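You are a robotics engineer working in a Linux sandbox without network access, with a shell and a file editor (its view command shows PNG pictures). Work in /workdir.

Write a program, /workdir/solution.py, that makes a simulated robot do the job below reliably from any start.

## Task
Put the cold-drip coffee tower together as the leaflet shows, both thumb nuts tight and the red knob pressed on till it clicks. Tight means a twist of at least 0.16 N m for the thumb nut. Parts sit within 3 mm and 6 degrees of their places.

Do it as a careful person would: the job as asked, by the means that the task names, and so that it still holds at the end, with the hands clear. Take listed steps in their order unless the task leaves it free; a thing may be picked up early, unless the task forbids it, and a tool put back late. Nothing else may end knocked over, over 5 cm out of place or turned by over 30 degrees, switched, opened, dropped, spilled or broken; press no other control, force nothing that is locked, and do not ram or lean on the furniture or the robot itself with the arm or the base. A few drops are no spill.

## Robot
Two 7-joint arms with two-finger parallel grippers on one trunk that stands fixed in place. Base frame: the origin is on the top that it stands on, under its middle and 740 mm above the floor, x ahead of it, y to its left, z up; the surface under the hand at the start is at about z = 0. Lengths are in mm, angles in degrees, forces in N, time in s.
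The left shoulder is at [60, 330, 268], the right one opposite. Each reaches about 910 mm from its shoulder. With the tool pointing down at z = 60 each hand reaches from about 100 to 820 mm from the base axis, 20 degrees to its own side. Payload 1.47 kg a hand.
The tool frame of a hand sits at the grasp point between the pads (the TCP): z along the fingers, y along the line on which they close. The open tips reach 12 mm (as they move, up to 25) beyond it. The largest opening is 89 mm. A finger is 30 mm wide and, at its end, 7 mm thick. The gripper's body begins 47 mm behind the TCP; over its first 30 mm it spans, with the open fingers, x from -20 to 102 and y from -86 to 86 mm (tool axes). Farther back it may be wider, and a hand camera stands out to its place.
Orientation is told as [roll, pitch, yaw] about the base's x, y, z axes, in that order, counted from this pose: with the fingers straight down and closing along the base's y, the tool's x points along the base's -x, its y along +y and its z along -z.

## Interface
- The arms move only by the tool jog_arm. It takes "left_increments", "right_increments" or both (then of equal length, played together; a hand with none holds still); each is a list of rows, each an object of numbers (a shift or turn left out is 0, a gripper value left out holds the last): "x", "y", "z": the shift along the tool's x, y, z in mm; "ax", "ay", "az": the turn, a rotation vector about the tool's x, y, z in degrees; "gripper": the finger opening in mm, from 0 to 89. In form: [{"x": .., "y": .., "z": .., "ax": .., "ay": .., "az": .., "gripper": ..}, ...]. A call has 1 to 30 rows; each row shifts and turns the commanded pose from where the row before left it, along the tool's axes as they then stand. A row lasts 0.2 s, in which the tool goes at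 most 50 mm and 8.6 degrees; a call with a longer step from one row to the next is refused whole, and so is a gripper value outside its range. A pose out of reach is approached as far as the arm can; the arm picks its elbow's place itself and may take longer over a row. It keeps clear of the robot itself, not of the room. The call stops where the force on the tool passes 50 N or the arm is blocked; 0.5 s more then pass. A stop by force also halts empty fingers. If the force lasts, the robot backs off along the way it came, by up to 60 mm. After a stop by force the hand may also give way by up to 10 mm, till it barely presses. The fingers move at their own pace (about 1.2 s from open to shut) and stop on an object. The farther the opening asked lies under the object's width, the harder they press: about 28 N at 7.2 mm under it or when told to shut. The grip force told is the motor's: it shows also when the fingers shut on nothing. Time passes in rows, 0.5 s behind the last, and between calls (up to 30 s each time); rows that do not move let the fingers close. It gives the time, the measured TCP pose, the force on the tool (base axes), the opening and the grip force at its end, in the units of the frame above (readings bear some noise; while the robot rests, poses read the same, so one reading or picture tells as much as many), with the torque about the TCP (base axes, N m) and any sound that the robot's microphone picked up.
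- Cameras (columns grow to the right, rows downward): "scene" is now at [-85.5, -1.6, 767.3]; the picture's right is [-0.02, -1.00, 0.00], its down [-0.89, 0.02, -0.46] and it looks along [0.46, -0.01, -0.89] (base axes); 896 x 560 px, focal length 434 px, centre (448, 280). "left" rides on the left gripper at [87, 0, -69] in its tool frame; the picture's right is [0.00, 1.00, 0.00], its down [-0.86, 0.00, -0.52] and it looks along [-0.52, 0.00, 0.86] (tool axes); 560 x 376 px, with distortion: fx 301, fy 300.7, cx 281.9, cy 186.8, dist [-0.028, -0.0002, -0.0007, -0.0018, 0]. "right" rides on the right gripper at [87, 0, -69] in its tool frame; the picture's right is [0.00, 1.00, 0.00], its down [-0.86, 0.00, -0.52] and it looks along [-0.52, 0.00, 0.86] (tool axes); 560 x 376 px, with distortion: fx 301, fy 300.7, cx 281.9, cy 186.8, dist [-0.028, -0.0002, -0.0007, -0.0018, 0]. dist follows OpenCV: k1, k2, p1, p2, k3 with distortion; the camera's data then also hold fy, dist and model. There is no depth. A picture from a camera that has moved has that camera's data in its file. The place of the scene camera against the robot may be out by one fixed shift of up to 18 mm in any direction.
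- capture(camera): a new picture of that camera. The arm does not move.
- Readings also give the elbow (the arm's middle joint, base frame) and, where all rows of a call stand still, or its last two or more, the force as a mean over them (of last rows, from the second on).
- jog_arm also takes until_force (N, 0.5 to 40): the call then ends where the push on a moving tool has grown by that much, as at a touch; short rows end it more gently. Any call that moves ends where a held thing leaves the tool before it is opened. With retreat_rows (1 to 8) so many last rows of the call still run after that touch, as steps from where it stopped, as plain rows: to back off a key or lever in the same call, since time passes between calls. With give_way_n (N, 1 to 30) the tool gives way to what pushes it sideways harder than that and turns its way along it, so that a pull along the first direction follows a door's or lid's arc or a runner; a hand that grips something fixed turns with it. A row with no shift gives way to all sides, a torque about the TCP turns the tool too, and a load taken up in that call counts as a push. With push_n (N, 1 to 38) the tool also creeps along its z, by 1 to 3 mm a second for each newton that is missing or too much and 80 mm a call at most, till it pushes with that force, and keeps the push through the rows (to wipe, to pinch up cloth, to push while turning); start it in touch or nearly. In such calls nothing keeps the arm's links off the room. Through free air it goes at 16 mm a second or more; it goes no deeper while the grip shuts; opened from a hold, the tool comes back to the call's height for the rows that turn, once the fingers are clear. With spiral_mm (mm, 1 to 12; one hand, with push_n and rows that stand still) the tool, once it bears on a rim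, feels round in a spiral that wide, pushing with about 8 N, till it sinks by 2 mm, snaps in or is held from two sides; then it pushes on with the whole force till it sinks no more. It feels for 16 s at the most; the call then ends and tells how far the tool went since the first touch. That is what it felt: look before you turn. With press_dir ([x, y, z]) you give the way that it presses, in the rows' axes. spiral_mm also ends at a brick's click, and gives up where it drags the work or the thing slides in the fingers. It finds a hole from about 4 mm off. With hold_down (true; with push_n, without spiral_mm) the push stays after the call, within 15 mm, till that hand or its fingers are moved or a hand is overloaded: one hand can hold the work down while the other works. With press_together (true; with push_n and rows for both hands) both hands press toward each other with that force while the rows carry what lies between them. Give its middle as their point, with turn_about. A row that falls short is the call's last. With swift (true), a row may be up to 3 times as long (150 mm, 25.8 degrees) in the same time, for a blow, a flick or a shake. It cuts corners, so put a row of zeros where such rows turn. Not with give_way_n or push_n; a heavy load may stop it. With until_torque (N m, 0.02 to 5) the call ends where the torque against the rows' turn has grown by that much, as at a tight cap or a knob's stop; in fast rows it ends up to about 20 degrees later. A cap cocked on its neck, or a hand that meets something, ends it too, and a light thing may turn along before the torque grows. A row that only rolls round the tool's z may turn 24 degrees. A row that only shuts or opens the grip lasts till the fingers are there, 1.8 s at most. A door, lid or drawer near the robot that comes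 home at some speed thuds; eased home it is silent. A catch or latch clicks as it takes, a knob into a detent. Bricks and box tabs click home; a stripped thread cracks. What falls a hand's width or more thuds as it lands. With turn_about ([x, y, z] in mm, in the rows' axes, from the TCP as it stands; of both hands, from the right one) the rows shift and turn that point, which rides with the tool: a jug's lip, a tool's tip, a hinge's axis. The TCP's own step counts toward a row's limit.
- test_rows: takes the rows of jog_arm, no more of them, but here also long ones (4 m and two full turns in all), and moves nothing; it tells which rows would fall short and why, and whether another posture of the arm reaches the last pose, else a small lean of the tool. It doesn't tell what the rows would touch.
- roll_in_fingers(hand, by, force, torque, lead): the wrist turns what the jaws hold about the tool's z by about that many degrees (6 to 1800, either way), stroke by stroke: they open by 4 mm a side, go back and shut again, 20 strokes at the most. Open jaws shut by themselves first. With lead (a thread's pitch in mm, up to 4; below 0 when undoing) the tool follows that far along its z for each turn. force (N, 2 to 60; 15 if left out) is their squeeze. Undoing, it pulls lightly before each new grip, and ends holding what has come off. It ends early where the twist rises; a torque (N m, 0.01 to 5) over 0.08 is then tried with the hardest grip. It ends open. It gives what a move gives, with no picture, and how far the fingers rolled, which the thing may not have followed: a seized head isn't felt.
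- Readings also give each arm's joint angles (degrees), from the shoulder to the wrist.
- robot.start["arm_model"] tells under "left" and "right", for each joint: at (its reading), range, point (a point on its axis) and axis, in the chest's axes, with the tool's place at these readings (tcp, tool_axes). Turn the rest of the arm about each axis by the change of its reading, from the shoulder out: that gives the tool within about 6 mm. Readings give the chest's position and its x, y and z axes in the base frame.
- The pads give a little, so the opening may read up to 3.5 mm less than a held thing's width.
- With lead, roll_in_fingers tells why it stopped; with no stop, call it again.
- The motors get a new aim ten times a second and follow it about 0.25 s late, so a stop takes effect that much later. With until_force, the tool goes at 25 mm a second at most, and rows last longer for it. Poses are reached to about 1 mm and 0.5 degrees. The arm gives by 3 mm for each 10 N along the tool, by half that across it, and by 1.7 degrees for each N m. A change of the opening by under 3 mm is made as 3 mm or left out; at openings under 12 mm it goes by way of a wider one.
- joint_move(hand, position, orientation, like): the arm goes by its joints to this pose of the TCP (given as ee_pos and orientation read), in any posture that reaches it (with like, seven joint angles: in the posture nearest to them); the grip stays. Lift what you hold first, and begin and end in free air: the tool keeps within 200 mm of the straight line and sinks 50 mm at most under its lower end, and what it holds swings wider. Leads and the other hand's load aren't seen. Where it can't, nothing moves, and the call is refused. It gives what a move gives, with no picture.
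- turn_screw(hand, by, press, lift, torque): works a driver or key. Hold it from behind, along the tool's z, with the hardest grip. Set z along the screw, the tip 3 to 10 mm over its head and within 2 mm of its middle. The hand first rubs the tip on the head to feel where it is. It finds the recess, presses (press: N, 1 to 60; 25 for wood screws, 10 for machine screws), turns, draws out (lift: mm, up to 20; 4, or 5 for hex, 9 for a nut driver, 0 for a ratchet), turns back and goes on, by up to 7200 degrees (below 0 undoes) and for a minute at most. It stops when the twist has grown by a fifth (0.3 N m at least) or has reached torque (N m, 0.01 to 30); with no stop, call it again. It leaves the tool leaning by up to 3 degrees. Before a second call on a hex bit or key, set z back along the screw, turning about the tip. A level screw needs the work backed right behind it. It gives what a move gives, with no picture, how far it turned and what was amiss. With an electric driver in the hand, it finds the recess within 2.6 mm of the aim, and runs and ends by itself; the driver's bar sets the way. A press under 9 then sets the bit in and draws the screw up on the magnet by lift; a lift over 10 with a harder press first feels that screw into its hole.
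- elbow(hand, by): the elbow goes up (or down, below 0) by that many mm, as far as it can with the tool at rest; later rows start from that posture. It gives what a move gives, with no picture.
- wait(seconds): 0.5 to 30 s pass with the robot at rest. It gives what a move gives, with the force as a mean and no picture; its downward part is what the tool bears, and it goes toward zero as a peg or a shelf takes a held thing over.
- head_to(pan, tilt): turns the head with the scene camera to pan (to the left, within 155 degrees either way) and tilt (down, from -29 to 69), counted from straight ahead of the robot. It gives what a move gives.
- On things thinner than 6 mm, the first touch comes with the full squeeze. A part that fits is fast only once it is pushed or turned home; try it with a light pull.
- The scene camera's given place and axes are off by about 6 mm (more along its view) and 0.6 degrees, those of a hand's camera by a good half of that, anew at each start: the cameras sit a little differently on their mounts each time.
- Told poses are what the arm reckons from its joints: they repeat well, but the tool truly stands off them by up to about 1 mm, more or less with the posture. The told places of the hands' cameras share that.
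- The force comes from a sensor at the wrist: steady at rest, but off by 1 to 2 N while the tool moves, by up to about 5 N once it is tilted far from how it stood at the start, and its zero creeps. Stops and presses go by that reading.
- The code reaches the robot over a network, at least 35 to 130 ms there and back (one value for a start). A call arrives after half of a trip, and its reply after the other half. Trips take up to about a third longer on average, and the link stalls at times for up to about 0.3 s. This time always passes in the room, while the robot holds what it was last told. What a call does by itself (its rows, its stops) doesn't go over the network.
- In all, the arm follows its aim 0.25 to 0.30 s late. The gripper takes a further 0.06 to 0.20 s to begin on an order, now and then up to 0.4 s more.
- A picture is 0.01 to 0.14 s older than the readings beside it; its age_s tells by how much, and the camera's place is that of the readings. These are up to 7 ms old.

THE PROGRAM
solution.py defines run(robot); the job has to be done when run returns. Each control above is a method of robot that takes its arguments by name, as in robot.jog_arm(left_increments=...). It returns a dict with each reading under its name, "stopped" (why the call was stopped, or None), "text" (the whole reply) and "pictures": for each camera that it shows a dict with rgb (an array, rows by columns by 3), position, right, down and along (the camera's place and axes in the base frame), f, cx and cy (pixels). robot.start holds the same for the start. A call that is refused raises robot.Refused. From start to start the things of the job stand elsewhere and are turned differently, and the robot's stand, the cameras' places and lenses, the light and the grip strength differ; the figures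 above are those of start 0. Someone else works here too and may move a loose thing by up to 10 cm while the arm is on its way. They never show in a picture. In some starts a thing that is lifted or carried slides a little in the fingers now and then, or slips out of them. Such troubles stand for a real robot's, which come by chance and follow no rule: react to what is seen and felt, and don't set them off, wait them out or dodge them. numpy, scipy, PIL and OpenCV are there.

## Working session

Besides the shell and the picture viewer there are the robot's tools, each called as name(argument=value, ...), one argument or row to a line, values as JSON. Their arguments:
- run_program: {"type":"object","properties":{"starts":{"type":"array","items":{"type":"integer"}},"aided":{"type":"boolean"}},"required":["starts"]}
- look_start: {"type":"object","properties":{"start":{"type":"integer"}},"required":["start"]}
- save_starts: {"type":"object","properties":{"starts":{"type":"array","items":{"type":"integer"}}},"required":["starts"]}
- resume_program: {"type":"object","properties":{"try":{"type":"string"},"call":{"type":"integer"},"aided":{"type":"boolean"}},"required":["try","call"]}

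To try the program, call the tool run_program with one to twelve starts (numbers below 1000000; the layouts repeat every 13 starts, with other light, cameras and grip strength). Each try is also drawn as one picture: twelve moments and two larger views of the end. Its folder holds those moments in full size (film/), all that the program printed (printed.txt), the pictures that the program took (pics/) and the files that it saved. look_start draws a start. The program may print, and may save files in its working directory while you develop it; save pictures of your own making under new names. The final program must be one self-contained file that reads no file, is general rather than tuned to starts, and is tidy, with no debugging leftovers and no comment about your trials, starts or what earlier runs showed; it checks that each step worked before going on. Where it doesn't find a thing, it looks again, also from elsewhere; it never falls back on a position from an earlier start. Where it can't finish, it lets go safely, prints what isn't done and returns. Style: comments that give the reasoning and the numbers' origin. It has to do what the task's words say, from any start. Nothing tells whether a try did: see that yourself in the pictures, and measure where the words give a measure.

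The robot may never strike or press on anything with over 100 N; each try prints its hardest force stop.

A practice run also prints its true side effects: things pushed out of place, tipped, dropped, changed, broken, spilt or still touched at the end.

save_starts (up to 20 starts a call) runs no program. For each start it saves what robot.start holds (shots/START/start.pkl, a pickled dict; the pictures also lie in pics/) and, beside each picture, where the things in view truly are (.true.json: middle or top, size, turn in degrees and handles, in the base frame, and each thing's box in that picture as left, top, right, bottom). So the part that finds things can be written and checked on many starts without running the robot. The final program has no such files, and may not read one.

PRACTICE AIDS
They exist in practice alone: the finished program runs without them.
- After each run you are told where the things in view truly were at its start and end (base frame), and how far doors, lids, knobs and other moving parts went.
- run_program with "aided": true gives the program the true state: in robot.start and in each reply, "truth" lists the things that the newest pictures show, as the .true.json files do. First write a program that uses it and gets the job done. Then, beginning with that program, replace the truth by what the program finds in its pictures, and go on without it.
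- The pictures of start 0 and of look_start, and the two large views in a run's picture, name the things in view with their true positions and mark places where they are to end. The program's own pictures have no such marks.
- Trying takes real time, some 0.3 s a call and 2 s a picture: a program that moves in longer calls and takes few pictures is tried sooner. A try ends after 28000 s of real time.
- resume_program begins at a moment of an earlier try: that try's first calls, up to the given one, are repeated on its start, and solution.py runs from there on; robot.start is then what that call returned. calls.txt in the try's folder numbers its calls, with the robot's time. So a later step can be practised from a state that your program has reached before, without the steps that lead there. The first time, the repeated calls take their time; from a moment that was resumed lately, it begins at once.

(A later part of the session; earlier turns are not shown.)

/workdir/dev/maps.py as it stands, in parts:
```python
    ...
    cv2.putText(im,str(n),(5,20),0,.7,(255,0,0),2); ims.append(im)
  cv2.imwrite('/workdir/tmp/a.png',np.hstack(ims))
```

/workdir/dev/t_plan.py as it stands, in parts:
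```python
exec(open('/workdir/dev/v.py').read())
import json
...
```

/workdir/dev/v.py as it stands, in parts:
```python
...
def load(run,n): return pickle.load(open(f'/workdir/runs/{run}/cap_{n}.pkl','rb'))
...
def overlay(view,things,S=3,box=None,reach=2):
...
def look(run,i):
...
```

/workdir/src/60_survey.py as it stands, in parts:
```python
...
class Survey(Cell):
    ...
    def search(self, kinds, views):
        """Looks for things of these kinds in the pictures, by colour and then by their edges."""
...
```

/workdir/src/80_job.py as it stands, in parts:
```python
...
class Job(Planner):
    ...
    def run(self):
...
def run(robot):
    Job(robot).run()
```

```bash
cd /workdir; cat dev/wire.py; sed -n '978p' runs/015_start135/wire.txt | cut -c1-1500; echo; sed -n 406p runs/015_start131/wire.txt | cut -c300-1600; echo; for r in 130 135 139; do echo == $r; tail -32 runs/015_start$r/wire.txt | python3 -c "
import sys,re
side=None
for l in sys.stdin:
    m=re.match(r\"jog_arm \{'(\w+)_increments': (\d+)(.*?)\}\",l)
    if not m: continue
    s=m[1]
    g=lambda k: re.search(s+'_'+k+r': (\[.*?\]|[-\d.]+)',l)[1]
    print(m[2],m[3],g('ee_pos'),g('force'),g('wrist_torque'),g('grip_width'),g('gripper_force'),re.findall(r'(?:sound|heard|stopped)[^|]*',l))
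"; done
```

```text
import sys,re
run,pat=sys.argv[1:3]
for l in open(f'/workdir/runs/{run}/wire.txt'):
    if re.search(pat,l):
        head,_,t=l.strip().partition(' -> '); side='left' if 'left' in head else 'right' if 'right' in head else ''
        keep=[]
        for x in t.split(' | '):
            if re.match(r'(chest|head pan|stops so far|\w+ joints allow|\w+_elbow|\w+_joint angles|\w+_mean force)',x): continue
            if re.match('(left|right)_',x):
                if side and not x.startswith(side): continue
                x=x.split('_',1)[1]
            keep.append(x)
        print(re.sub(r"'(position|orientation|like)': \[[^]]*\],? ?",'',head)[:90],'->',' | '.join(keep))
jog_arm {'left_increments': 3} -> t: 1556.3 | left_ee_pos: [347.0, 187.0, 306.9] | left_orientation: [0.1, -14.9, 155.0] | left_force: [-2.8, 1.8, 14.9] | left_wrist_torque: [0.08, -0.04, -0.01] | left_grip_width: 19.6 | left_gripper_force: 22.9 | left_joint angles: [25.0, -18.0, 1.0, 120.4, 0.7, 92.5, 0.9] | left_elbow: [23.0, 346.1, 563.0] | right_ee_pos: [290.9, -330.3, 539.8] | right_orientation: [-0.2, 0.0, -180.0] | right_force: [1.3, 0.0, 0.3] | right_wrist_torque: [0.02, 0.2, -0.02] | right_grip_width: 20.0 | right_gripper_force: 0.1 | right_joint angles: [0.1, -30.2, -0.2, 90.1, 0.1, 120.2, -0.1] | right_elbow: [-42.1, -330.0, 548.2] | left joints allow a turn about the tool's z of: [180.0, -180.0] | chest position: [-0.2, 0.0, 268.2] | chest axes: [[1.0, 0.0, 0.0002], [0.0, 1.0, 0.0001], [-0.0002, -0.0001, 1.0]] | head pan, tilt: [0.0, 61.9] | heard: snap

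90285476716454, 0.8631215156764399]} -> t: 659.5 | left_ee_pos: [332.6, -3.0, 317.2] | left_orientation: [-0.3, -0.2, 129.8] | left_force: [-0.2, 0.1, 0.7] | left_wrist_torque: [-0.02, -0.04, 0.01] | left_grip_width: 35.6 | left_gripper_force: 0.0 | left_joint angles: [52.9, -9.4, -1.9, 112.3, -0.7, 77.3, 1.0] | left_elbow: [63.8, 328.2, 566.3] | right_ee_pos: [208.7, -506.3, 540.3] | right_orientation: [0.1, -0.1, 130.2] | right_force: [-0.6, 0.1, 0.4] | right_wrist_torque: [-0.02, -0.08, 0.02] | right_grip_width: 66.0 | right_gripper_force: 0.1 | right_joint angles: [-51.4, -30.2, 0.8, 89.9, 0.4, 120.3, -0.7] | right_elbow: [-3.0, -249.9, 548.0] | chest position: [0.1, -0.1, 268.1] | chest axes: [[1.0, 0.0, 0.0], [0.0, 1.0, 0.0], [0.0, 0.0, 1.0]] | head pan, tilt: [0.0, 62.0] | heard: thud | stopped (left hand): the held thing left the tool; the commanded pose is now the measured one

== 130
3  [348.7, 19.7, 333.5] [0.2, -0.1, 0.3] [0.03, 0.05, -0.04] 19.5 25.2 []
2  [348.8, 19.7, 333.8] [0.2, -0.2, 0.3] [0.05, 0.06, -0.04] 19.5 24.9 []
3 , 'until_force': 4.0 [349.7, 19.3, 326.7] [0.3, -0.5, 0.0] [0.08, 0.05, -0.03] 19.5 25.7 []
3  [349.7, 18.4, 320.4] [0.4, -0.2, 0.0] [0.03, 0.09, -0.03] 19.5 25.1 []
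4  [348.9, 19.4, 321.1] [0.5, -0.1, 0.1] [0.03, 0.08, -0.03] 19.5 25.4 []
4  [349.8, 19.2, 320.6] [0.1, -0.2, 0.1] [0.03, 0.03, -0.02] 19.5 25.2 []
4  [348.6, 19.2, 320.9] [0.4, 0.0, 0.0] [0.01, 0.08, -0.03] 19.5 24.8 []
4  [349.7, 19.1, 320.4] [0.4, -0.2, -0.2] [0.05, 0.08, -0.04] 19.5 25.3 []
14 , 'until_force': 12.0 [349.5, 19.0, 309.0] [0.3, 0.0, -0.3] [0.01, 0.05, -0.03] 19.5 25.0 []
4 , 'until_force': 12.0 [349.8, 18.9, 306.8] [0.5, 0.0, 2.0] [0.01, 0.06, -0.03] 19.5 24.8 []
3  [349.9, 18.9, 306.8] [0.1, 0.5, 4.2] [0.03, 0.07, -0.04] 19.5 24.4 []
3  [350.0, 18.7, 306.8] [-0.3, 0.9, 5.7] [0.04, 0.09, -0.04] 19.5 25.1 []
3  [350.1, 18.5, 306.8] [-0.5, 1.3, 9.0] [0.1, 0.12, -0.04] 19.5 24.7 []
3  [349.9, 18.4, 306.7] [-0.1, 1.7, 10.1] [0.1, 0.09, -0.03] 19.5 25.1 []
3  [350.2, 18.4, 306.7] [-1.0, 1.7, 12.8] [0.07, 0.09, -0.04] 19.5 25.0 []
3  [350.0, 18.6, 306.6] [-1.0, 1.7, 14.3] [0.06, 0.08, -0.04] 19.5 24.7 []
3  [350.6, 17.9, 306.7] [-1.4, 2.0, 15.7] [0.09, 0.05, -0.03] 19.5 25.1 []
3  [351.0, 17.5, 306.6] [-2.2, 2.5, 18.5] [0.07, 0.04, -0.03] 19.5 25.5 []
3  [351.1, 17.5, 306.3] [-2.1, 2.0, 19.6] [0.05, 0.05, -0.02] 19.5 24.9 []
3  [350.9, 17.1, 305.3] [-1.1, 2.5, 20.0] [0.06, 0.05, -0.04] 19.5 24.3 []
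3  [350.6, 17.6, 304.1] [-0.7, 2.1, 19.9] [0.04, 0.05, -0.04] 19.5 23.6 []
3  [351.0, 17.5, 302.0] [-0.5, 1.8, 19.6] [0.05, 0.09, -0.04] 19.5 24.0 []
1  [350.8, 17.5, 302.2] [0.5, -0.2, -0.1] [0.05, 0.08, -0.03] 31.7 0.0 []
5  [349.3, 18.8, 345.4] [0.4, -0.4, -0.4] [0.09, 0.05, -0.04] 31.7 0.1 []
== 135
3  [346.8, 187.6, 334.8] [-0.6, 0.0, -0.1] [0.02, -0.09, -0.02] 19.6 22.8 []
2  [346.6, 186.5, 335.0] [-0.9, -0.1, -0.1] [0.03, -0.12, -0.01] 19.6 23.5 []
3 , 'until_force': 4.0 [346.8, 186.8, 328.0] [-0.7, -0.2, 0.1] [0.04, -0.09, -0.02] 19.6 22.9 []
3  [346.9, 187.9, 322.3] [-0.8, -0.1, 0.4] [0.03, -0.12, -0.02] 19.6 23.4 []
4  [345.6, 187.7, 321.9] [-0.7, -0.2, 0.1] [0.05, -0.11, -0.02] 19.6 23.1 []
4  [346.6, 187.7, 322.1] [-0.7, -0.2, 0.3] [0.04, -0.11, -0.02] 19.6 23.7 []
14 , 'until_force': 12.0 [346.1, 187.1, 310.0] [-0.7, -0.1, 0.5] [0.02, -0.12, -0.02] 19.6 23.2 []
4 , 'until_force': 12.0 [346.2, 187.6, 307.9] [-1.0, 0.6, 2.6] [0.02, -0.15, -0.02] 19.6 22.8 []
3  [346.4, 187.5, 307.9] [-1.2, 0.6, 4.6] [0.03, -0.1, -0.02] 19.6 23.1 []
3  [346.6, 187.1, 307.9] [-1.5, 1.0, 7.8] [0.04, -0.05, -0.01] 19.6 23.0 []
3  [347.0, 187.0, 307.9] [-2.1, 1.3, 10.6] [0.05, -0.03, -0.02] 19.6 22.9 []
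3  [346.9, 186.7, 307.8] [-2.1, 1.3, 12.2] [0.09, -0.02, -0.02] 19.6 23.5 []
3  [347.0, 187.0, 306.9] [-2.8, 1.8, 14.9] [0.08, -0.04, -0.01] 19.6 22.9 ['heard: snap\n']
3  [347.2, 186.7, 306.9] [-2.9, 1.9, 16.7] [0.11, 0.01, -0.01] 19.6 22.8 []
3  [347.6, 186.8, 306.3] [-4.2, 1.4, 19.7] [0.05, -0.01, -0.03] 19.6 23.7 []
3  [348.0, 186.7, 305.1] [-4.6, 1.1, 19.6] [0.08, -0.01, -0.05] 19.6 23.2 []
3  [347.8, 186.6, 304.0] [-3.0, 1.0, 19.9] [0.08, 0.02, -0.05] 19.6 23.3 []
3  [348.1, 186.7, 302.9] [-3.2, 0.9, 20.1] [0.11, -0.02, -0.05] 19.6 22.7 []
3  [348.3, 186.6, 301.2] [-3.0, 0.9, 20.6] [0.15, 0.0, -0.06] 19.6 23.6 []
3  [348.3, 186.6, 301.0] [-3.6, 1.1, 21.6] [0.16, -0.06, -0.05] 19.6 23.3 []
1  [348.3, 186.6, 301.0] [-1.1, 0.0, 0.2] [0.04, -0.17, -0.03] 31.6 0.1 []
5  [346.5, 187.5, 346.0] [-0.8, 0.2, -0.1] [0.0, -0.12, -0.02] 31.6 0.0 []
== 139
2  [294.6, 6.3, 335.3] [0.0, -0.4, 0.0] [0.04, 0.01, 0.03] 19.6 26.5 []
3 , 'until_force': 4.0 [294.7, 6.3, 328.4] [-0.1, -0.5, -0.1] [0.06, -0.01, 0.03] 19.6 26.1 []
3  [294.2, 7.0, 322.2] [-0.1, -0.7, 0.0] [0.09, -0.01, 0.02] 19.6 26.3 []
4  [294.4, 6.2, 321.7] [-0.3, -0.4, -0.2] [0.04, -0.03, 0.03] 19.6 25.6 []
4  [293.5, 6.4, 322.0] [-0.3, -0.5, -0.1] [0.06, -0.04, 0.03] 19.6 25.9 []
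4  [294.7, 6.1, 321.1] [0.0, -0.3, 0.0] [0.02, 0.0, 0.03] 19.6 25.9 []
4  [293.7, 7.3, 321.6] [0.0, -0.5, 0.1] [0.06, 0.0, 0.02] 19.6 26.2 []
4  [293.9, 6.3, 322.3] [0.1, -0.3, -0.2] [0.03, 0.01, 0.03] 19.6 26.0 []
14 , 'until_force': 12.0 [294.1, 6.3, 309.5] [0.0, -0.4, -0.2] [0.04, 0.02, 0.02] 19.6 25.9 []
4 , 'until_force': 12.0 [294.0, 6.2, 307.0] [-0.2, -0.6, 0.0] [0.07, -0.02, 0.03] 19.6 26.2 []
3  [294.2, 6.4, 306.6] [-0.4, -0.8, 2.5] [0.04, -0.01, 0.03] 19.6 25.9 []
3  [294.3, 6.5, 306.5] [-0.5, -1.4, 6.2] [0.03, 0.02, 0.02] 19.6 25.9 []
3  [294.1, 6.7, 306.5] [0.1, -1.8, 7.9] [-0.01, 0.02, 0.03] 19.6 26.1 []
3  [293.9, 7.1, 306.4] [-0.5, -2.3, 11.5] [-0.04, 0.02, 0.04] 19.6 26.0 []
3  [294.1, 6.9, 306.2] [-0.9, -2.1, 13.1] [-0.04, 0.05, 0.03] 19.6 26.8 []
3  [294.1, 6.3, 305.4] [-0.6, -2.4, 13.7] [-0.04, 0.08, 0.04] 19.6 26.0 ['heard: snap\n']
3  [294.7, 7.1, 305.5] [-1.1, -2.5, 16.8] [-0.1, 0.09, 0.04] 19.6 26.0 []
3  [294.8, 7.2, 305.4] [-1.1, -2.7, 18.6] [-0.11, 0.11, 0.04] 19.6 25.9 []
3  [295.0, 7.5, 305.2] [-1.8, -3.7, 21.7] [-0.11, 0.11, 0.06] 19.6 26.1 []
3  [295.2, 8.0, 303.9] [-1.7, -3.7, 21.8] [-0.1, 0.11, 0.06] 19.6 26.0 []
3  [295.1, 7.7, 302.6] [-1.6, -2.5, 21.6] [-0.09, 0.11, 0.05] 19.6 25.7 []
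3  [295.3, 7.8, 301.3] [-1.5, -2.3, 22.1] [-0.08, 0.11, 0.05] 19.6 25.6 []
1  [295.2, 7.7, 301.3] [-0.2, -0.5, 0.1] [0.05, -0.03, 0.03] 32.4 0.0 []
5  [293.2, 6.2, 345.7] [-0.2, -0.5, -0.1] [0.05, -0.02, 0.03] 32.4 0.0 []
```

```bash
cd /workdir; python3 dev/wire.py 015_start130 . | awk '{print NR": "$0}' | grep -E 't: (65[4-9]|6[6-9][0-9]|70[0-9]|73[0-9]|74[0-2])\.' | cut -c1-330 | sed 's/_increments//; s/orientation/o/; s/wrist_torque/tq/; s/gripper_force/gf/; s/grip_width/w/; s/ee_pos/p/' | head -48; python3 - <<'E'
import pickle
d=pickle.load(open('/workdir/runs/015_start135/look_122.pkl','rb'))
print([k for k in d['state']]); print(d['state'].get('heard'))
E
```

```text
392: jog_arm {'left': 4, 'until_force': 12.0} -> t: 654.2 | p: [295.2, 16.0, 243.1] | o: [0.1, -14.9, 125.0] | force: [-3.9, 4.4, 14.7] | tq: [0.23, 0.17, -0.03] | w: 23.1 | gf: 24.5
393: jog_arm {'left': 1} -> t: 655.6 | p: [295.2, 16.1, 243.0] | o: [0.1, -14.8, 125.0] | force: [0.2, -0.4, -0.1] | tq: [0.06, 0.02, 0.0] | w: 33.5 | gf: 0.1
394: jog_arm {'left': 5} -> t: 657.3 | p: [295.0, 16.5, 271.6] | o: [0.1, -14.8, 125.0] | force: [0.5, -0.3, -0.3] | tq: [0.05, 0.08, 0.0] | w: 33.5 | gf: 0.0
395: joint_move {'hand': 'left', } -> t: 660.5 | p: [291.1, 21.2, 271.7] | o: [-0.2, -0.1, -113.2] | force: [0.2, -0.4, -0.6] | tq: [0.05, 0.03, 0.0] | w: 33.5 | gf: 0.0
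396: jog_arm {'left': 8, 'until_force': 4.0} -> t: 662.7 | p: [291.5, 21.5, 240.8] | o: [-0.2, -0.1, -113.3] | force: [0.3, -0.2, -0.2] | tq: [0.03, 0.03, -0.01] | w: 33.5 | gf: 0.0
397: jog_arm {'left': 4} -> t: 664.1 | p: [291.3, 21.4, 236.9] | o: [-0.2, -0.1, -113.3] | force: [0.2, -0.3, 0.0] | tq: [0.04, 0.02, -0.01] | w: 33.5 | gf: 0.1
398: jog_arm {'left': 1} -> t: 665.5 | p: [291.6, 21.3, 237.0] | o: [-0.1, -0.1, -113.3] | force: [1.5, -1.1, -0.1] | tq: [0.04, -0.02, -0.03] | w: 23.1 | gf: 24.5
399: wait {'seconds': 0.5} -> t: 666.6 | p: [291.6, 21.3, 237.0] | o: [-0.1, -0.1, -113.3] | force: [1.7, -1.4, 0.0] | tq: [0.07, -0.04, -0.04] | w: 23.1 | gf: 24.4 | ee_pos: [208.2, -506.4, 539.7] | orientation: [0.1, 0.1, 130.0] | force: [0.3, -0.5, 0.3] | wrist_torque: [0.06, 0.03,
400: jog_arm {'left': 30, 'until_torque': 0.1} -> t: 674.0 | p: [291.3, 21.3, 236.3] | o: [-0.1, 0.0, 6.4] | force: [-0.3, 1.6, 4.8] | tq: [0.1, 0.06, 0.01] | w: 23.1 | gf: 24.1
401: wait {'seconds': 0.5} -> t: 675.0 | p: [291.3, 21.3, 236.3] | o: [-0.1, 0.0, 6.4] | force: [-0.2, 1.6, 4.8] | tq: [0.13, 0.06, 0.0] | w: 23.1 | gf: 24.6 | ee_pos: [208.2, -506.4, 539.7] | orientation: [0.1, 0.1, 130.0] | force: [0.2, -0.4, 0.3] | wrist_torque: [0.05, 0.03, 0.0] |
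402: jog_arm {'left': 1} -> t: 676.7 | p: [291.3, 21.3, 236.2] | o: [0.0, 0.0, 6.2] | force: [0.3, -0.4, -0.1] | tq: [0.06, 0.04, 0.0] | w: 34.3 | gf: 0.0
403: jog_arm {'left': 10} -> t: 679.3 | p: [291.1, 21.2, 233.7] | o: [0.1, -0.2, -113.0] | force: [0.3, -0.6, -0.2] | tq: [0.09, 0.04, -0.02] | w: 34.3 | gf: 0.0
404: jog_arm {'left': 4} -> t: 680.7 | p: [291.1, 21.6, 235.4] | o: [0.1, -0.2, -113.2] | force: [0.4, -0.4, -0.3] | tq: [0.05, 0.05, -0.02] | w: 34.3 | gf: 0.1
405: jog_arm {'left': 1} -> t: 682.1 | p: [291.4, 21.5, 235.4] | o: [0.1, -0.2, -113.2] | force: [2.1, -1.3, -0.3] | tq: [0.04, 0.04, -0.02] | w: 23.1 | gf: 22.6
406: wait {'seconds': 0.5} -> t: 683.2 | p: [291.4, 21.5, 235.4] | o: [0.1, -0.2, -113.3] | force: [2.4, -1.4, -0.2] | tq: [0.04, 0.03, -0.04] | w: 23.1 | gf: 22.4 | ee_pos: [208.2, -506.4, 539.7] | orientation: [0.1, 0.1, 130.0] | force: [0.4, -0.4, 0.2] | wrist_torque: [0.06, 0.04, 
407: jog_arm {'left': 30, 'until_torque': 0.1} -> t: 690.6 | p: [291.4, 21.4, 234.5] | o: [-0.1, 0.1, 6.7] | force: [-0.1, 1.4, 4.8] | tq: [0.13, 0.12, 0.01] | w: 23.1 | gf: 22.0
408: wait {'seconds': 0.5} -> t: 691.6 | p: [291.4, 21.4, 234.5] | o: [0.0, 0.1, 6.6] | force: [-0.2, 1.4, 4.6] | tq: [0.14, 0.11, 0.0] | w: 23.1 | gf: 22.5 | ee_pos: [208.2, -506.4, 539.7] | orientation: [0.1, 0.1, 130.0] | force: [0.4, -0.4, 0.3] | wrist_torque: [0.06, 0.05, 0.0] | 
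409: jog_arm {'left': 1} -> t: 693.3 | p: [291.4, 21.4, 234.4] | o: [0.0, 0.1, 6.5] | force: [0.6, -0.4, -0.1] | tq: [0.06, 0.07, -0.01] | w: 34.3 | gf: 0.0
410: jog_arm {'left': 10} -> t: 695.9 | p: [290.7, 21.2, 232.2] | o: [0.0, 0.0, -112.9] | force: [0.2, -0.3, -0.3] | tq: [0.03, 0.02, -0.01] | w: 34.3 | gf: 0.0
411: jog_arm {'left': 4} -> t: 697.3 | p: [290.8, 21.8, 234.1] | o: [0.0, 0.0, -113.2] | force: [0.1, -0.6, 0.0] | tq: [0.09, 0.01, -0.01] | w: 34.3 | gf: 0.2
412: jog_arm {'left': 1} -> t: 698.7 | p: [291.4, 21.5, 234.1] | o: [0.1, 0.0, -113.2] | force: [2.4, -1.7, -0.1] | tq: [0.05, -0.02, -0.01] | w: 23.1 | gf: 22.2
413: wait {'seconds': 0.5} -> t: 699.8 | p: [291.4, 21.5, 234.1] | o: [0.1, 0.0, -113.2] | force: [2.3, -1.7, -0.1] | tq: [0.05, -0.03, -0.03] | w: 23.1 | gf: 22.6 | ee_pos: [208.2, -506.4, 539.7] | orientation: [0.1, 0.1, 130.0] | force: [0.4, -0.4, 0.4] | wrist_torque: [0.06, 0.05, 
414: jog_arm {'left': 30, 'until_torque': 0.1} -> t: 708.4 | p: [291.3, 21.0, 233.4] | o: [0.1, 0.0, 6.7] | force: [-0.4, 1.1, 4.5] | tq: [0.1, 0.05, 0.01] | w: 23.1 | gf: 27.0
415: wait {'seconds': 0.5} -> t: 709.5 | p: [291.3, 21.0, 233.4] | o: [0.1, -0.1, 6.6] | force: [-0.4, 1.2, 4.6] | tq: [0.09, 0.06, 0.01] | w: 23.1 | gf: 27.8 | ee_pos: [208.2, -506.4, 539.7] | orientation: [0.1, 0.1, 130.0] | force: [0.3, -0.4, 0.3] | wrist_torque: [0.07, 0.04, 0.0] 
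425: jog_arm {'left': 4} -> t: 731.4 | p: [291.0, 21.2, 230.9] | o: [-0.1, 0.1, -113.2] | force: [0.2, -0.3, -0.5] | tq: [0.04, 0.03, -0.01] | w: 34.1 | gf: 0.1
426: jog_arm {'left': 1} -> t: 733.4 | p: [291.3, 21.0, 231.1] | o: [-0.1, 0.1, -113.2] | force: [0.5, -0.5, -0.1] | tq: [0.05, 0.01, -0.01] | w: 23.1 | gf: 27.8
427: wait {'seconds': 0.5} -> t: 734.5 | p: [291.3, 21.0, 231.2] | o: [-0.1, 0.1, -113.2] | force: [0.3, -0.3, -0.1] | tq: [0.05, 0.01, -0.01] | w: 23.1 | gf: 27.8 | ee_pos: [208.2, -506.4, 539.7] | orientation: [0.1, 0.1, 130.0] | force: [0.4, -0.4, 0.3] | wrist_torque: [0.06, 0.05, 
428: jog_arm {'left': 30, 'until_torque': 0.1} -> t: 736.8 | p: [291.2, 21.1, 231.1] | o: [0.0, 0.0, -148.3] | force: [0.1, -0.5, -0.1] | tq: [0.01, 0.0, -0.06] | w: 23.1 | gf: 27.8 | stopped in row 5 (left hand): the torque grew by the amount asked; the commanded pose is n
429: wait {'seconds': 0.5} -> t: 737.9 | p: [291.2, 21.1, 231.1] | o: [0.0, 0.0, -148.2] | force: [0.2, -0.3, -0.3] | tq: [0.03, 0.0, -0.05] | w: 23.1 | gf: 27.5 | ee_pos: [208.2, -506.4, 539.7] | orientation: [0.1, 0.1, 130.0] | force: [0.3, -0.4, 0.4] | wrist_torque: [0.05, 0.04, 0.
430: wait {'seconds': 0.5} -> t: 738.9 | p: [291.2, 21.1, 231.1] | o: [0.0, 0.0, -148.2] | force: [0.1, -0.1, -0.3] | tq: [0.02, 0.01, -0.05] | w: 23.1 | gf: 27.5 | ee_pos: [208.2, -506.4, 539.7] | orientation: [0.1, 0.1, 130.0] | force: [0.3, -0.4, 0.4] | wrist_torque: [0.05, 0.05, 0
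431: jog_arm {'left': 1} -> t: 739.8 | p: [291.2, 21.1, 231.1] | o: [0.0, 0.0, -150.9] | force: [0.1, -0.3, -0.1] | tq: [0.03, 0.03, 0.04] | w: 23.1 | gf: 28.0
432: wait {'seconds': 0.5} -> t: 740.8 | p: [291.2, 21.1, 231.1] | o: [0.0, 0.0, -150.9] | force: [0.2, -0.3, -0.2] | tq: [0.04, 0.04, 0.03] | w: 23.1 | gf: 27.9 | ee_pos: [208.2, -506.4, 539.7] | orientation: [0.1, 0.1, 130.0] | force: [0.3, -0.3, 0.4] | wrist_torque: [0.04, 0.05, 0.
433: jog_arm {'left': 1} -> t: 741.6 | p: [291.2, 21.1, 231.2] | o: [0.0, 0.0, -154.2] | force: [0.2, -0.4, 0.1] | tq: [0.04, 0.03, 0.01] | w: 23.1 | gf: 27.2
434: wait {'seconds': 0.5} -> t: 742.7 | p: [291.2, 21.1, 231.2] | o: [0.0, 0.0, -154.1] | force: [0.0, -0.4, 0.1] | tq: [0.03, 0.02, -0.02] | w: 23.1 | gf: 27.6 | ee_pos: [208.2, -506.4, 539.7] | orientation: [0.1, 0.1, 130.0] | force: [0.3, -0.4, 0.3] | wrist_torque: [0.05, 0.04, 0.
['stopped', 'text', 't', 'left_ee_pos', 'left_orientation', 'left_force', 'left_wrist_torque', 'left_grip_width', 'left_gripper_force', 'left_joint angles', 'left_elbow', 'right_ee_pos', 'right_orientation', 'right_force', 'right_wrist_torque', 'right_grip_width', 'right_gripper_force', 'right_joint angles', 'right_elbow', 'chest position', 'chest axes', 'head pan, tilt', 'arm_model', "left joints allow a turn about the tool's z of", "right joints allow a turn about the tool's z of", 'taken', 'left_mean force', 'right_mean force', 'stopped in row 10 (left hand)', 'stopped in row 9 (left hand)', 'stopped in row 11 (left hand)', 'stopped in row 5 (left hand)', 'stopped in row 8 (left hand)', 'stopped in row 21 (right hand)', 'stopped in row 14 (left hand)', 'stopped in row 12 (left hand)', 'stopped in row 13 (left hand)', 'stopped in row 20 (left hand)', 'stopped in row 6 (left hand)', 'stopped in row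 16 (left hand)', 'stopped in row 6 (right hand)', 'stopped in row 5 (right hand)', 'stopped in row 3 (right hand)', 'heard']
snap
```

```bash
cd /workdir; ls runs; grep -l roll_in runs/*/calls.txt runs/*/wire.txt runs/*/log.txt runs/*/printed.txt 2>/dev/null; grep -h roll_in runs/*/calls.txt | head -20
```

```text
002_start1
003_start8
004_start8
006_start1
006_start8
007_start1
008_start13
008_start16
008_start17
008_start18
008_start20
008_start23
009_start13
009_start16
009_start26
010_start13
011_start16
011_start18
011_start22
011_start26
012_start130
012_start133
012_start136
012_start140
013_start3
014_start9
015_start130
015_start131
015_start135
015_start139
runs/011_start22/calls.txt
runs/011_start22/wire.txt
277 567.4 s roll_in_fingers
278 627.3 s roll_in_fingers
279 671.8 s roll_in_fingers
305 755.1 s roll_in_fingers
306 757.1 s roll_in_fingers
307 759.2 s roll_in_fingers
```

```bash
cd /workdir; python3 dev/wire.py 011_start22 'roll_in' | cut -c1-900; sed -n '270,280p' runs/011_start22/calls.txt; grep -n -i nut runs/011_start22/log.txt | head -20
```

```text
roll_in_fingers {'hand': 'left', 'by': 1800, 'force': 15, 'torque': 0.22, 'lead': 1} -> t: 567.4 | ee_pos: [275.7, 56.3, 245.0] | orientation: [-0.4, -0.2, -30.3] | force: [0.2, -0.2, 0.1] | wrist_torque: [0.02, 0.04, -0.04] | grip_width: 36.8 | gripper_force: 0.0 | fingers rolled: 1060.0 | strokes: 7
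roll_in_fingers {'hand': 'left', 'by': 1800, 'force': 15, 'torque': 0.22, 'lead': 1} -> t: 627.3 | ee_pos: [275.5, 56.2, 243.1] | orientation: [-0.4, 0.4, -31.0] | force: [-0.1, -0.5, 0.1] | wrist_torque: [0.05, -0.03, -0.03] | grip_width: 35.5 | gripper_force: 0.1 | fingers rolled: 900.0 | strokes: 6
roll_in_fingers {'hand': 'left', 'by': 1800, 'force': 15, 'torque': 0.22, 'lead': 1} -> t: 671.8 | ee_pos: [275.8, 56.2, 241.6] | orientation: [-0.1, -0.7, 176.3] | force: [-0.2, -0.3, 0.0] | wrist_torque: [0.03, -0.03, -0.05] | grip_width: 36.4 | gripper_force: 0.0 | fingers rolled: 386.0 | strokes: 5 | stopped: the twist at the wrist rose to the torque asked for
roll_in_fingers {'hand': 'left', 'by': 1800, 'force': 15, 'torque': 0.22, 'lead': 1} -> t: 755.1 | ee_pos: [309.5, -63.6, 252.3] | orientation: [12.2, -8.6, 62.9] | force: [-0.3, -1.2, 0.8] | wrist_torque: [0.02, 0.0, -0.04] | grip_width: 0.0 | gripper_force: 22.7 | fingers rolled: 469.0 | strokes: 4 | stopped: the grip shut on nothing
roll_in_fingers {'hand': 'left', 'by': 1800, 'force': 15, 'torque': 0.22, 'lead': 1} -> t: 757.1 | ee_pos: [309.6, -63.5, 252.3] | orientation: [12.2, -8.6, 62.9] | force: [-0.3, -0.9, 0.8] | wrist_torque: [0.03, 0.0, -0.05] | grip_width: 0.0 | gripper_force: 22.9 | fingers rolled: 0.0 | strokes: 0 | stopped: the jaws are shut, and hold nothing
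roll_in_fingers {'hand': 'left', 'by': 1800, 'force': 15, 'torque': 0.22, 'lead': 1} -> t: 759.2 | ee_pos: [309.6, -63.5, 252.3] | orientation: [12.2, -8.6, 62.9] | force: [-0.3, -0.9, 0.6] | wrist_torque: [0.04, 0.0, -0.04] | grip_width: 0.0 | gripper_force: 22.9 | fingers rolled: 0.0 | strokes: 0 | stopped: the jaws are shut, and hold nothing
270 497.1 s jog_arm
271 498.1 s wait
272 498.2 s capture
273 499.6 s jog_arm
274 501.0 s jog_arm
275 502.8 s jog_arm
276 503.8 s wait
277 567.4 s roll_in_fingers
278 627.3 s roll_in_fingers
279 671.8 s roll_in_fingers
280 672.5 s jog_arm
27:229 #24 plan walnut left [257.   0.  78.] 8.21 True
86:469 #49 plan nut left [290.   0.  44.] 8.48 True
99:675 #54 plan nut left [290. -15.  44.] 8.96 True
```

```bash
cd /workdir; cat dev/v.py; grep -v -E 'found|refined' runs/015_start139/log.txt | sed -n '/#47 plan filter/,/#57 /p' | cut -c1-160
```

```text
import glob,pickle,time,sys
for _f in sorted(glob.glob('/workdir/src/*.py')): exec(compile(open(_f).read(),_f,'exec'))
np.set_printoptions(precision=2,suppress=True,linewidth=170)
NAMES={'tower base':'base','glass carafe':'carafe','drip funnel':'funnel','walnut shelf':'walnut','grounds cylinder':'cylinder','stemmed filter':'filter','spreader dish':'dish','beech shelf':'beech','water tank':'tank','drip valve':'valve','tank lid':'lid','thumb nut':'nut','valve knob':'knob','draining holder':'holder','leaflet':'leaflet'}
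def truth_things(tr): return [Thing(NAMES[t['name']],[t['centre'][0],t['centre'][1],t['foot_top_z'][0]],t['yaw']) for t in tr if t['name'] in NAMES]
def load(run,n): return pickle.load(open(f'/workdir/runs/{run}/cap_{n}.pkl','rb'))
def rpy2R(o): return Rotation.from_euler('xyz',o,degrees=True).as_matrix()@DOWN
def hview(d,h):
    s=d['state']; return View(d['pictures'][h],[fingers(s[h+'_ee_pos'],rpy2R(s[h+'_orientation']),s[h+'_grip_width'])])
def overlay(view,things,S=3,box=None,reach=2):
    im=cv2.resize(view.rgb[:,:,::-1],None,fx=S,fy=S,interpolation=cv2.INTER_CUBIC)
    for t in things:
        pts,n,o,_=model_edges(t,view,[x for x in things if x is not t])
        for p in view.project(t.world(pts)): 
            x,y=((p+.5)*S-.5).round().astype(int); im[y:y+1+(S>3),x:x+1+(S>3)]=(255,0,255)
    if box is not None: im=im[box[1]*S:box[3]*S,box[0]*S:box[2]*S]
    return im

def shape_rows(builders,theta):
    """d(edge offset)/d(theta) for the last fit; builders: kind -> f(theta dict) -> solids"""
    out=[]
    for view,thing,pts,owner,away,own,colours in LAST:
        J=np.zeros((len(pts),len(theta)))
        f=builders.get(thing.kind)
        for j,name in enumerate(theta):
            if name.startswith('bias_'): J[:,j]=colours==name[5:]; continue
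            if f is None: continue
            A=f(theta,thing); B=f({**theta,name:theta[name]+1},thing); D=np.zeros_like(pts)
            for i,(a,b) in enumerate(zip(A,B)):
                m=owner==i
                if not m.any(): continue
                p=pts[m]; n=away[m]; sh=np.clip((p[:,2]-a.z0)/(a.z1-a.z0),0,1)
                d=n*((b.r0-a.r0)*(1-sh)+(b.r1-a.r1)*sh+np.abs(n[:,:2])@(b.half-a.half))[:,None]
                for (x,r),(x2,r2) in zip(a.holes,b.holes):
                    hm=np.abs(np.linalg.norm(p[:,:2]+n[:,:2]*r-a.at-(x,0),axis=1))<.05
                    d[hm]=-n[hm]*(r2-r)+(x2-x,0,0)
                d[:,2]+=(b.z0-a.z0)*(1-sh)+(b.z1-a.z1)*sh; d[:,:2]+=b.at-a.at
                D[m]=d
            J[:,j]=np.einsum('ij,ij->i',own,D)
        out.append(J)
    return np.vstack(out)
def schur(J,cut=1.5):
    rows,e,w,_,spread,total=fit.last
    w=w*np.clip(1-(e/cut)**2,0,1)**2; A=rows*spread/1.5; J=J/1.5; e=e/1.5
    pr=np.divide(total,spread,out=np.zeros_like(total),where=spread>0)
    H=np.linalg.inv(A.T@(A*w[:,None])+np.eye(len(spread))); C=J.T@(A*w[:,None])
    return J.T@(J*w[:,None])-C@H@C.T, J.T@(w*e)-C@H@(A.T@(w*e)-pr)

import re,os
def note(*a): pass
class L: pass
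def look(run,i):
    o=L(); d=pickle.load(open(f'/workdir/runs/{run}/look_{i:03d}.pkl','rb')); o.d=d; h=o.side=d['camera']; s=d['state']
    pic=dict(d['pic'],rgb=np.ascontiguousarray(cv2.imread(f'/workdir/runs/{run}/look_{i:03d}.png')[:,:,::-1]))
    o.tower=[Thing(k,p,R=R) for k,p,R in d['tower']]; o.loose=[Thing(k,p,R=R) for k,p,R in d['loose']]; o.held=None
    if h=='scene': o.view=View(pic); return o
    p,R=o.pose=np.array(s[h+'_ee_pos']),rpy2R(s[h+'_orientation']); r,dn,al=d['cam'][1]@R.T
    o.view=View(dict(pic,position=p+R@d['cam'][0],right=r,down=dn,along=al),[fingers(p,R,s[h+'_grip_width'])]); o.view.correct(d['mount']); o.mount=d['mount']
    if d['held']: k,hp,hR=d['held']; o.held=Thing(k,hp,R=hR).carried_by(p,R)
    return o
def events(run):
    out=[]; kind=None
    for l in open(f'/workdir/runs/{run}/log.txt'):
        m=re.match(r'\d+ #(\d+) (\w+) (\w*)',l)
        if not m: continue
        if m[2]=='plan': kind=m[3]
        out.append((int(m[1]),m[2],kind,l))
    return out
354 #47 plan filter left [-15.   0. 330.  26.] 8.82 False
367 #49 hover 0.91 [218.61 242.72   0.02] 0.00
376 #50 held 0.96 [13.61 -0.28 82.31] 6.00
388 #51 in hand 0.79 [ 0.48  0.2  -0.05] [-0.04  0.04  0.01]
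394 #51 put down [431.05  59.82   0.58] [430.  60.   0.]
398 #51 plan filter left [  0.   0. 320.  26.] 9.76 True
401 #53 hover 0.83 [431.25  59.47  -0.03] -9.83
411 #54 held 0.88 [-0.35 -0.13 82.92] 6.00
414 #54 place [  0.   0. 305.  18.] 7.91
417 #55 in hand 0.86 [ 0.13 -0.03  0.03] [0.   0.01 0.  ]
417 #55 tower 0.71 [290.69   0.51   0.  ] 104.56
423 #56 in hand 0.84 [-0.2  -0.02  0.02] [-0.02  0.02  0.  ]
423 #56 tower 0.57 [290.68   0.59   0.  ] 104.47
423 #56 onto 0.63 [-0.09  0.14 -0.  ]
428 #56   line 2 [ 0.03 -0.26  0.06] 0.00
440 #56 down True 4.14 [ 0.47 -1.44  4.14] [-0.7  0.2  0.5] [0.07 0.   0.  ]
442 #57 in hand 0.86 [ 1.05 -0.01  0.07] [-0.01 -0.    0.  ]
```

```bash
cd /workdir; cat > dev/show.py <<'E'
"""show.py RUN:i[:x0,y0,x1,y1] ... -> tmp/a.png (overlay of held/tower)"""
import sys; exec(open('/workdir/dev/v.py').read())
ims=[]; S=int(os.environ.get('S',2)); per=int(os.environ.get('N',3))
for a in sys.argv[1:]:
    run,i,*b=a.split(':'); run=glob.glob(f'/workdir/runs/{run}*')[0].split('/')[-1] if not os.path.isdir('/workdir/runs/'+run) else run
    o=look(run,int(i)); box=[int(x) for x in b[0].split(',')] if b else None
    ts=([o.held] if o.held else [])+([] if os.environ.get('H') else o.tower+[t for t in o.loose if t.kind!='leaflet'])
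    im=overlay(o.view,[] if os.environ.get('RAW') else ts,S,box).copy(); cv2.putText(im,f'{run[-6:]}:{i}',(3,14),0,.5,(0,255,255),1); ims.append(im)
h=max(i.shape[0] for i in ims); w=max(i.shape[1] for i in ims)
ims=[cv2.copyMakeBorder(i,0,h-i.shape[0],0,w-i.shape[1],0) for i in ims]; per=min(per,len(ims))
ims+=[np.zeros_like(ims[0])]*(-len(ims)%per)
cv2.imwrite('/workdir/tmp/a.png',np.vstack([np.hstack(ims[k:k+per]) for k in range(0,len(ims),per)]))
E
S=2 N=3 python3 dev/show.py 015_start139:55:160,130,400,376 015_start139:56:160,130,400,376 015_start139:57:160,130,400,376 015_start139:65:160,130,400,376 015_start131:63:160,60,400,306 015_start131:85:160,60,400,306
```

```text
(no output)
```

View /workdir/tmp/a.png

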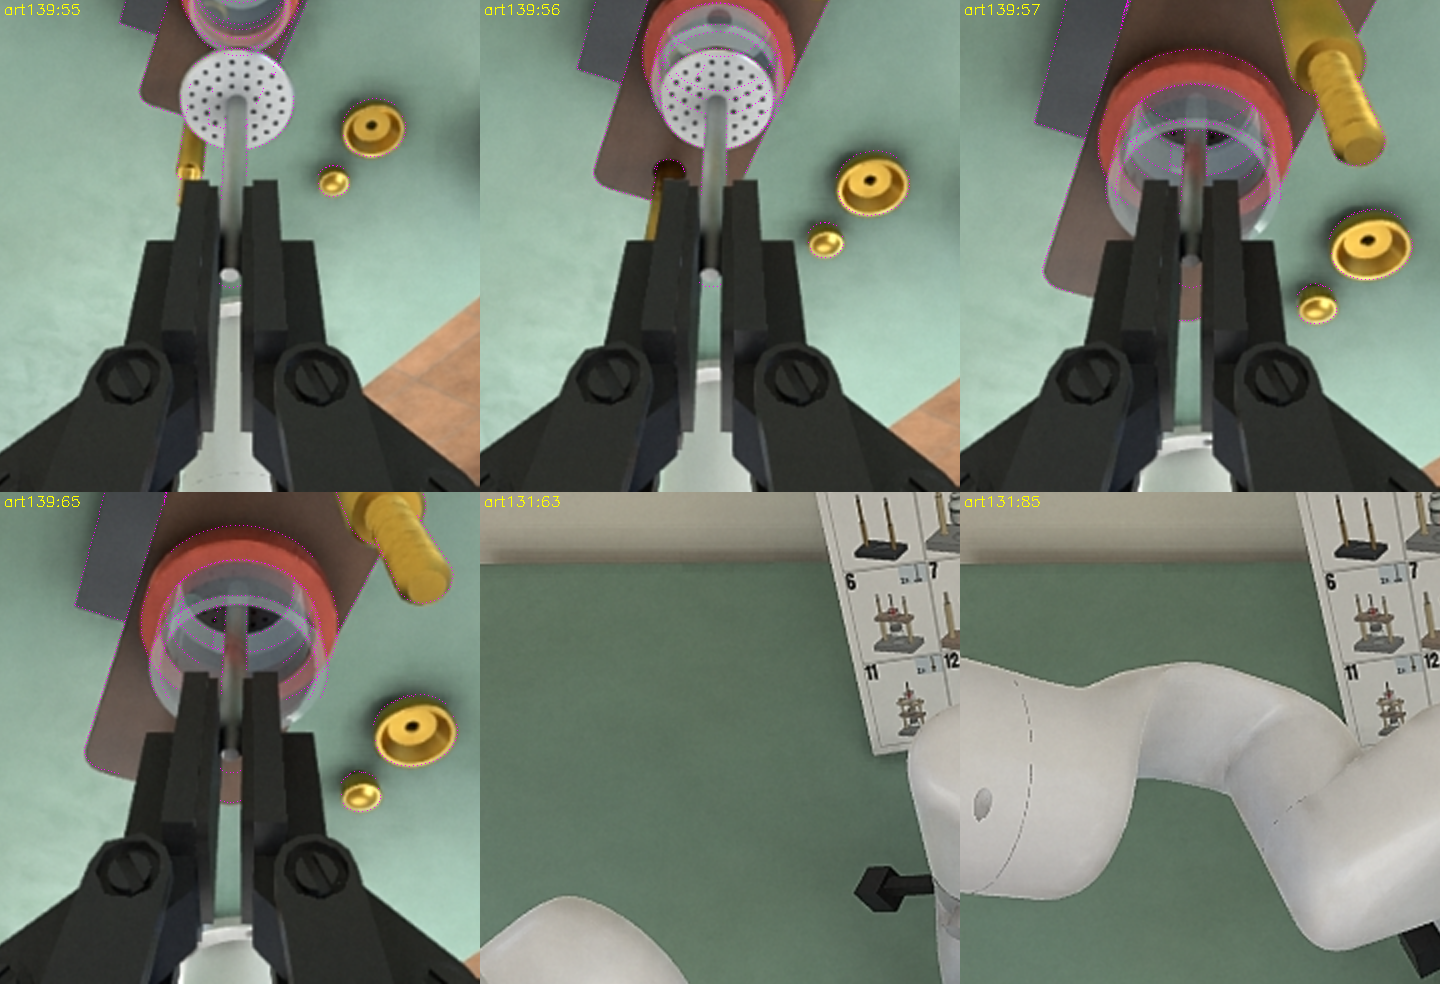

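```bash
cd /workdir; S=3 N=3 python3 dev/show.py 015_start131:62:200,90,360,250 015_start131:73:200,90,360,250 015_start131:84:200,90,360,250 015_start131:86:200,140,360,300 015_start131:87:200,90,360,250 015_start131:88:200,90,360,250; grep -E 'dish' runs/015_start131/log.txt | head -20
```

```text
123 #23 found dish 0.91 [212.5  52.5   0. ] 0.00
123 #23 refined dish 0.63 [212.6   53.01  -0.01] -0.00
504 #61 plan dish right [ 0.  0. 70. 66.] 9.94 True
521 #63 TROUBLE the dish doesn't show where it was expected
568 #72 found dish 0.83 [212.5  52.5   0. ] 0.00
568 #72 refined dish 0.66 [212.25  52.52   0.03] -0.00
568 #72 plan dish right [ 0.  0. 70. 66.] 9.94 True
583 #74 TROUBLE the dish doesn't show where it was expected
630 #83 found dish 0.82 [212.5  52.5   0. ] 0.00
630 #83 refined dish 0.65 [212.62  52.69   0.01] -0.00
630 #83 plan dish left [  0.   0. 300.  66.] 9.47 True
712 #95 found dish 0.15 [-95.  697.5   0. ] 0.00
773 #103 found dish 0.18 [ 832.5 -270.     0. ] 0.00
773 #103 TROUBLE the dish is nowhere to be seen
```

View /workdir/tmp/a.png

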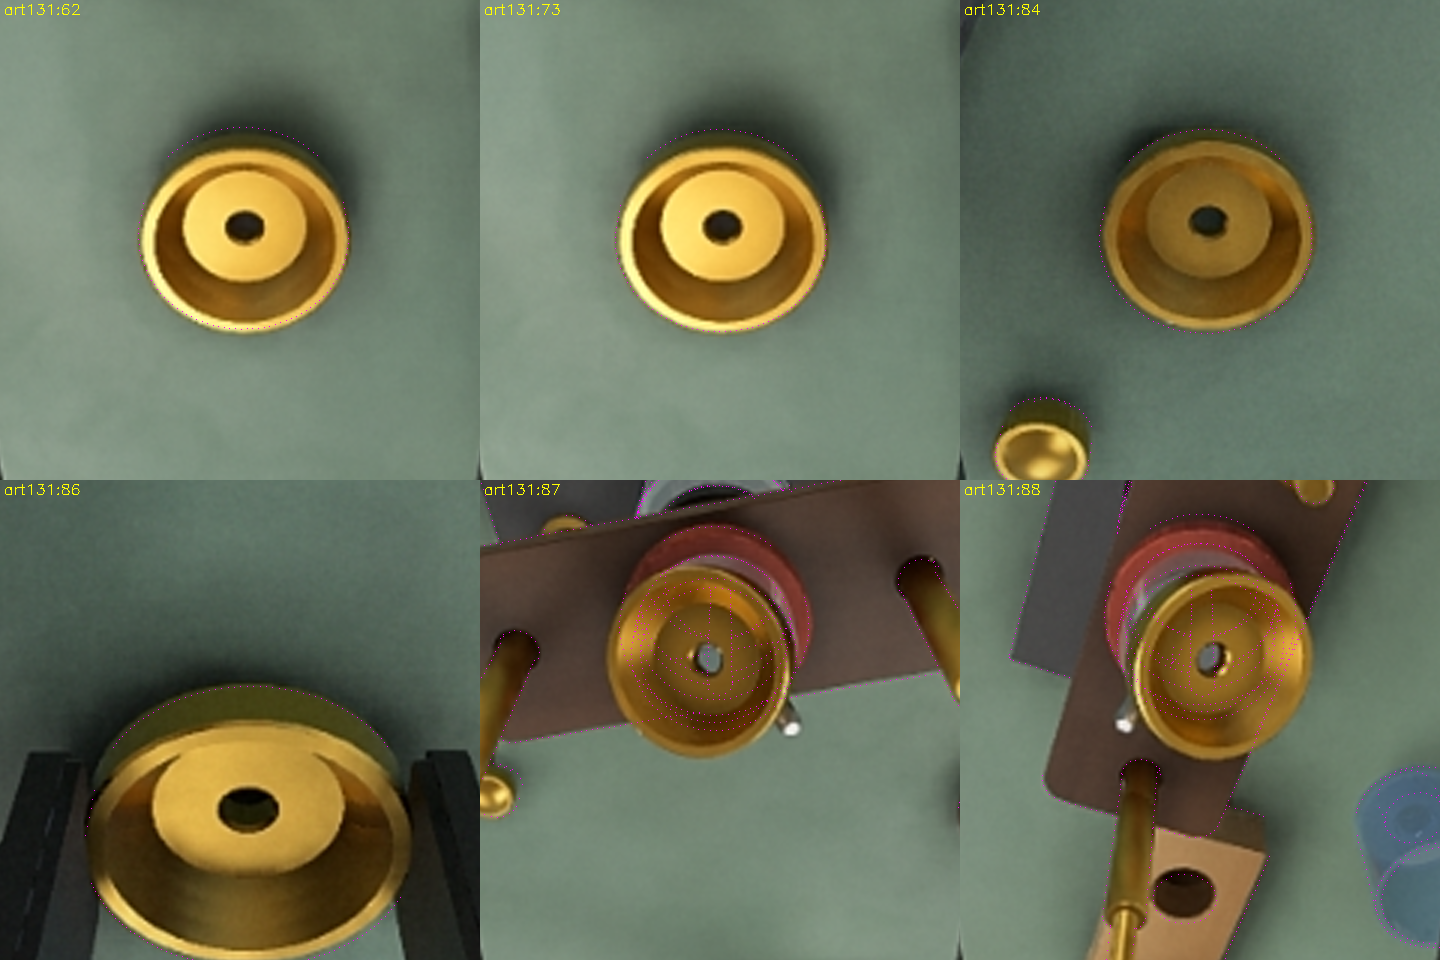

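```bash
cd /workdir; grep -E ' 3(4[4-9]|5[0-6])\.' runs/015_start130/calls.txt; cat > dev/x_ins.py <<'E'
import re
def run(robot):
    out=open('log.txt','w')
    def call(tag,**kw):
        try: r=robot.jog_arm(**kw)
        except robot.Refused as e:
            out.write(f'{tag} REFUSED {e}\n'); return None
        extra=[l for l in r['text'].split('\n') if not re.match(r'(left|right|chest|head|t:)',l)]
        out.write(f"{tag} t={r['t']} p={r['left_ee_pos']} o={r['left_orientation']} f={r['left_force']} tq={r['left_wrist_torque']} w={r['left_grip_width']} {extra}\n"); out.flush()
        return r
    import numpy as np, cv2
    from scipy.spatial.transform import Rotation
    p0=np.array(robot.start['left_ee_pos']); R=Rotation.from_euler('xyz',robot.start['left_orientation'],degrees=True).as_matrix()@np.diag([-1.,1,-1])
    def goto(r,p,tag):
        d=(p-np.array(r['left_ee_pos']))@R
        return call(tag,left_increments=[{'z':d[2]/2},{'z':d[2]/2},{'x':d[0]+2,'y':d[1]+2,'z':-3},{'x':-2,'y':-2,'z':3},{},{}])
    r=robot.start; k=0
    modes=[dict(spiral_mm=2,push_n=8),dict(give_way_n=1,push_n=10),dict(spiral_mm=3,push_n=6),dict(give_way_n=2,push_n=14)]
    for off in ((1.0,0),(0,1.8),(-2.8,0.5)):
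        for m in modes:
            out.write(f'--- {off} {m}\n')
            r=goto(r,p0+R@np.array([off[0],off[1],0]),'at')
            r=call('touch',left_increments=[{'z':1}]*12,until_force=4)
            r=call('feel',left_increments=[{}]*(1 if 'spiral_mm' in m else 20),**m) or r
            r=call('sync',left_increments=[{'z':1.5}]*22,until_force=8)
            if k%4==3:
                pic=robot.capture(camera='left')['pictures']['left']; cv2.imwrite(f'x{k}.png',pic['rgb'][:,:,::-1])
            k+=1
E
cp dev/x_ins.py solution.py
```

```text
203 344.6 s wait
204 344.7 s capture
205 347.3 s jog_arm
206 348.7 s jog_arm
207 350.1 s jog_arm
208 351.5 s jog_arm
209 355.2 s jog_arm
210 356.2 s jog_arm
```

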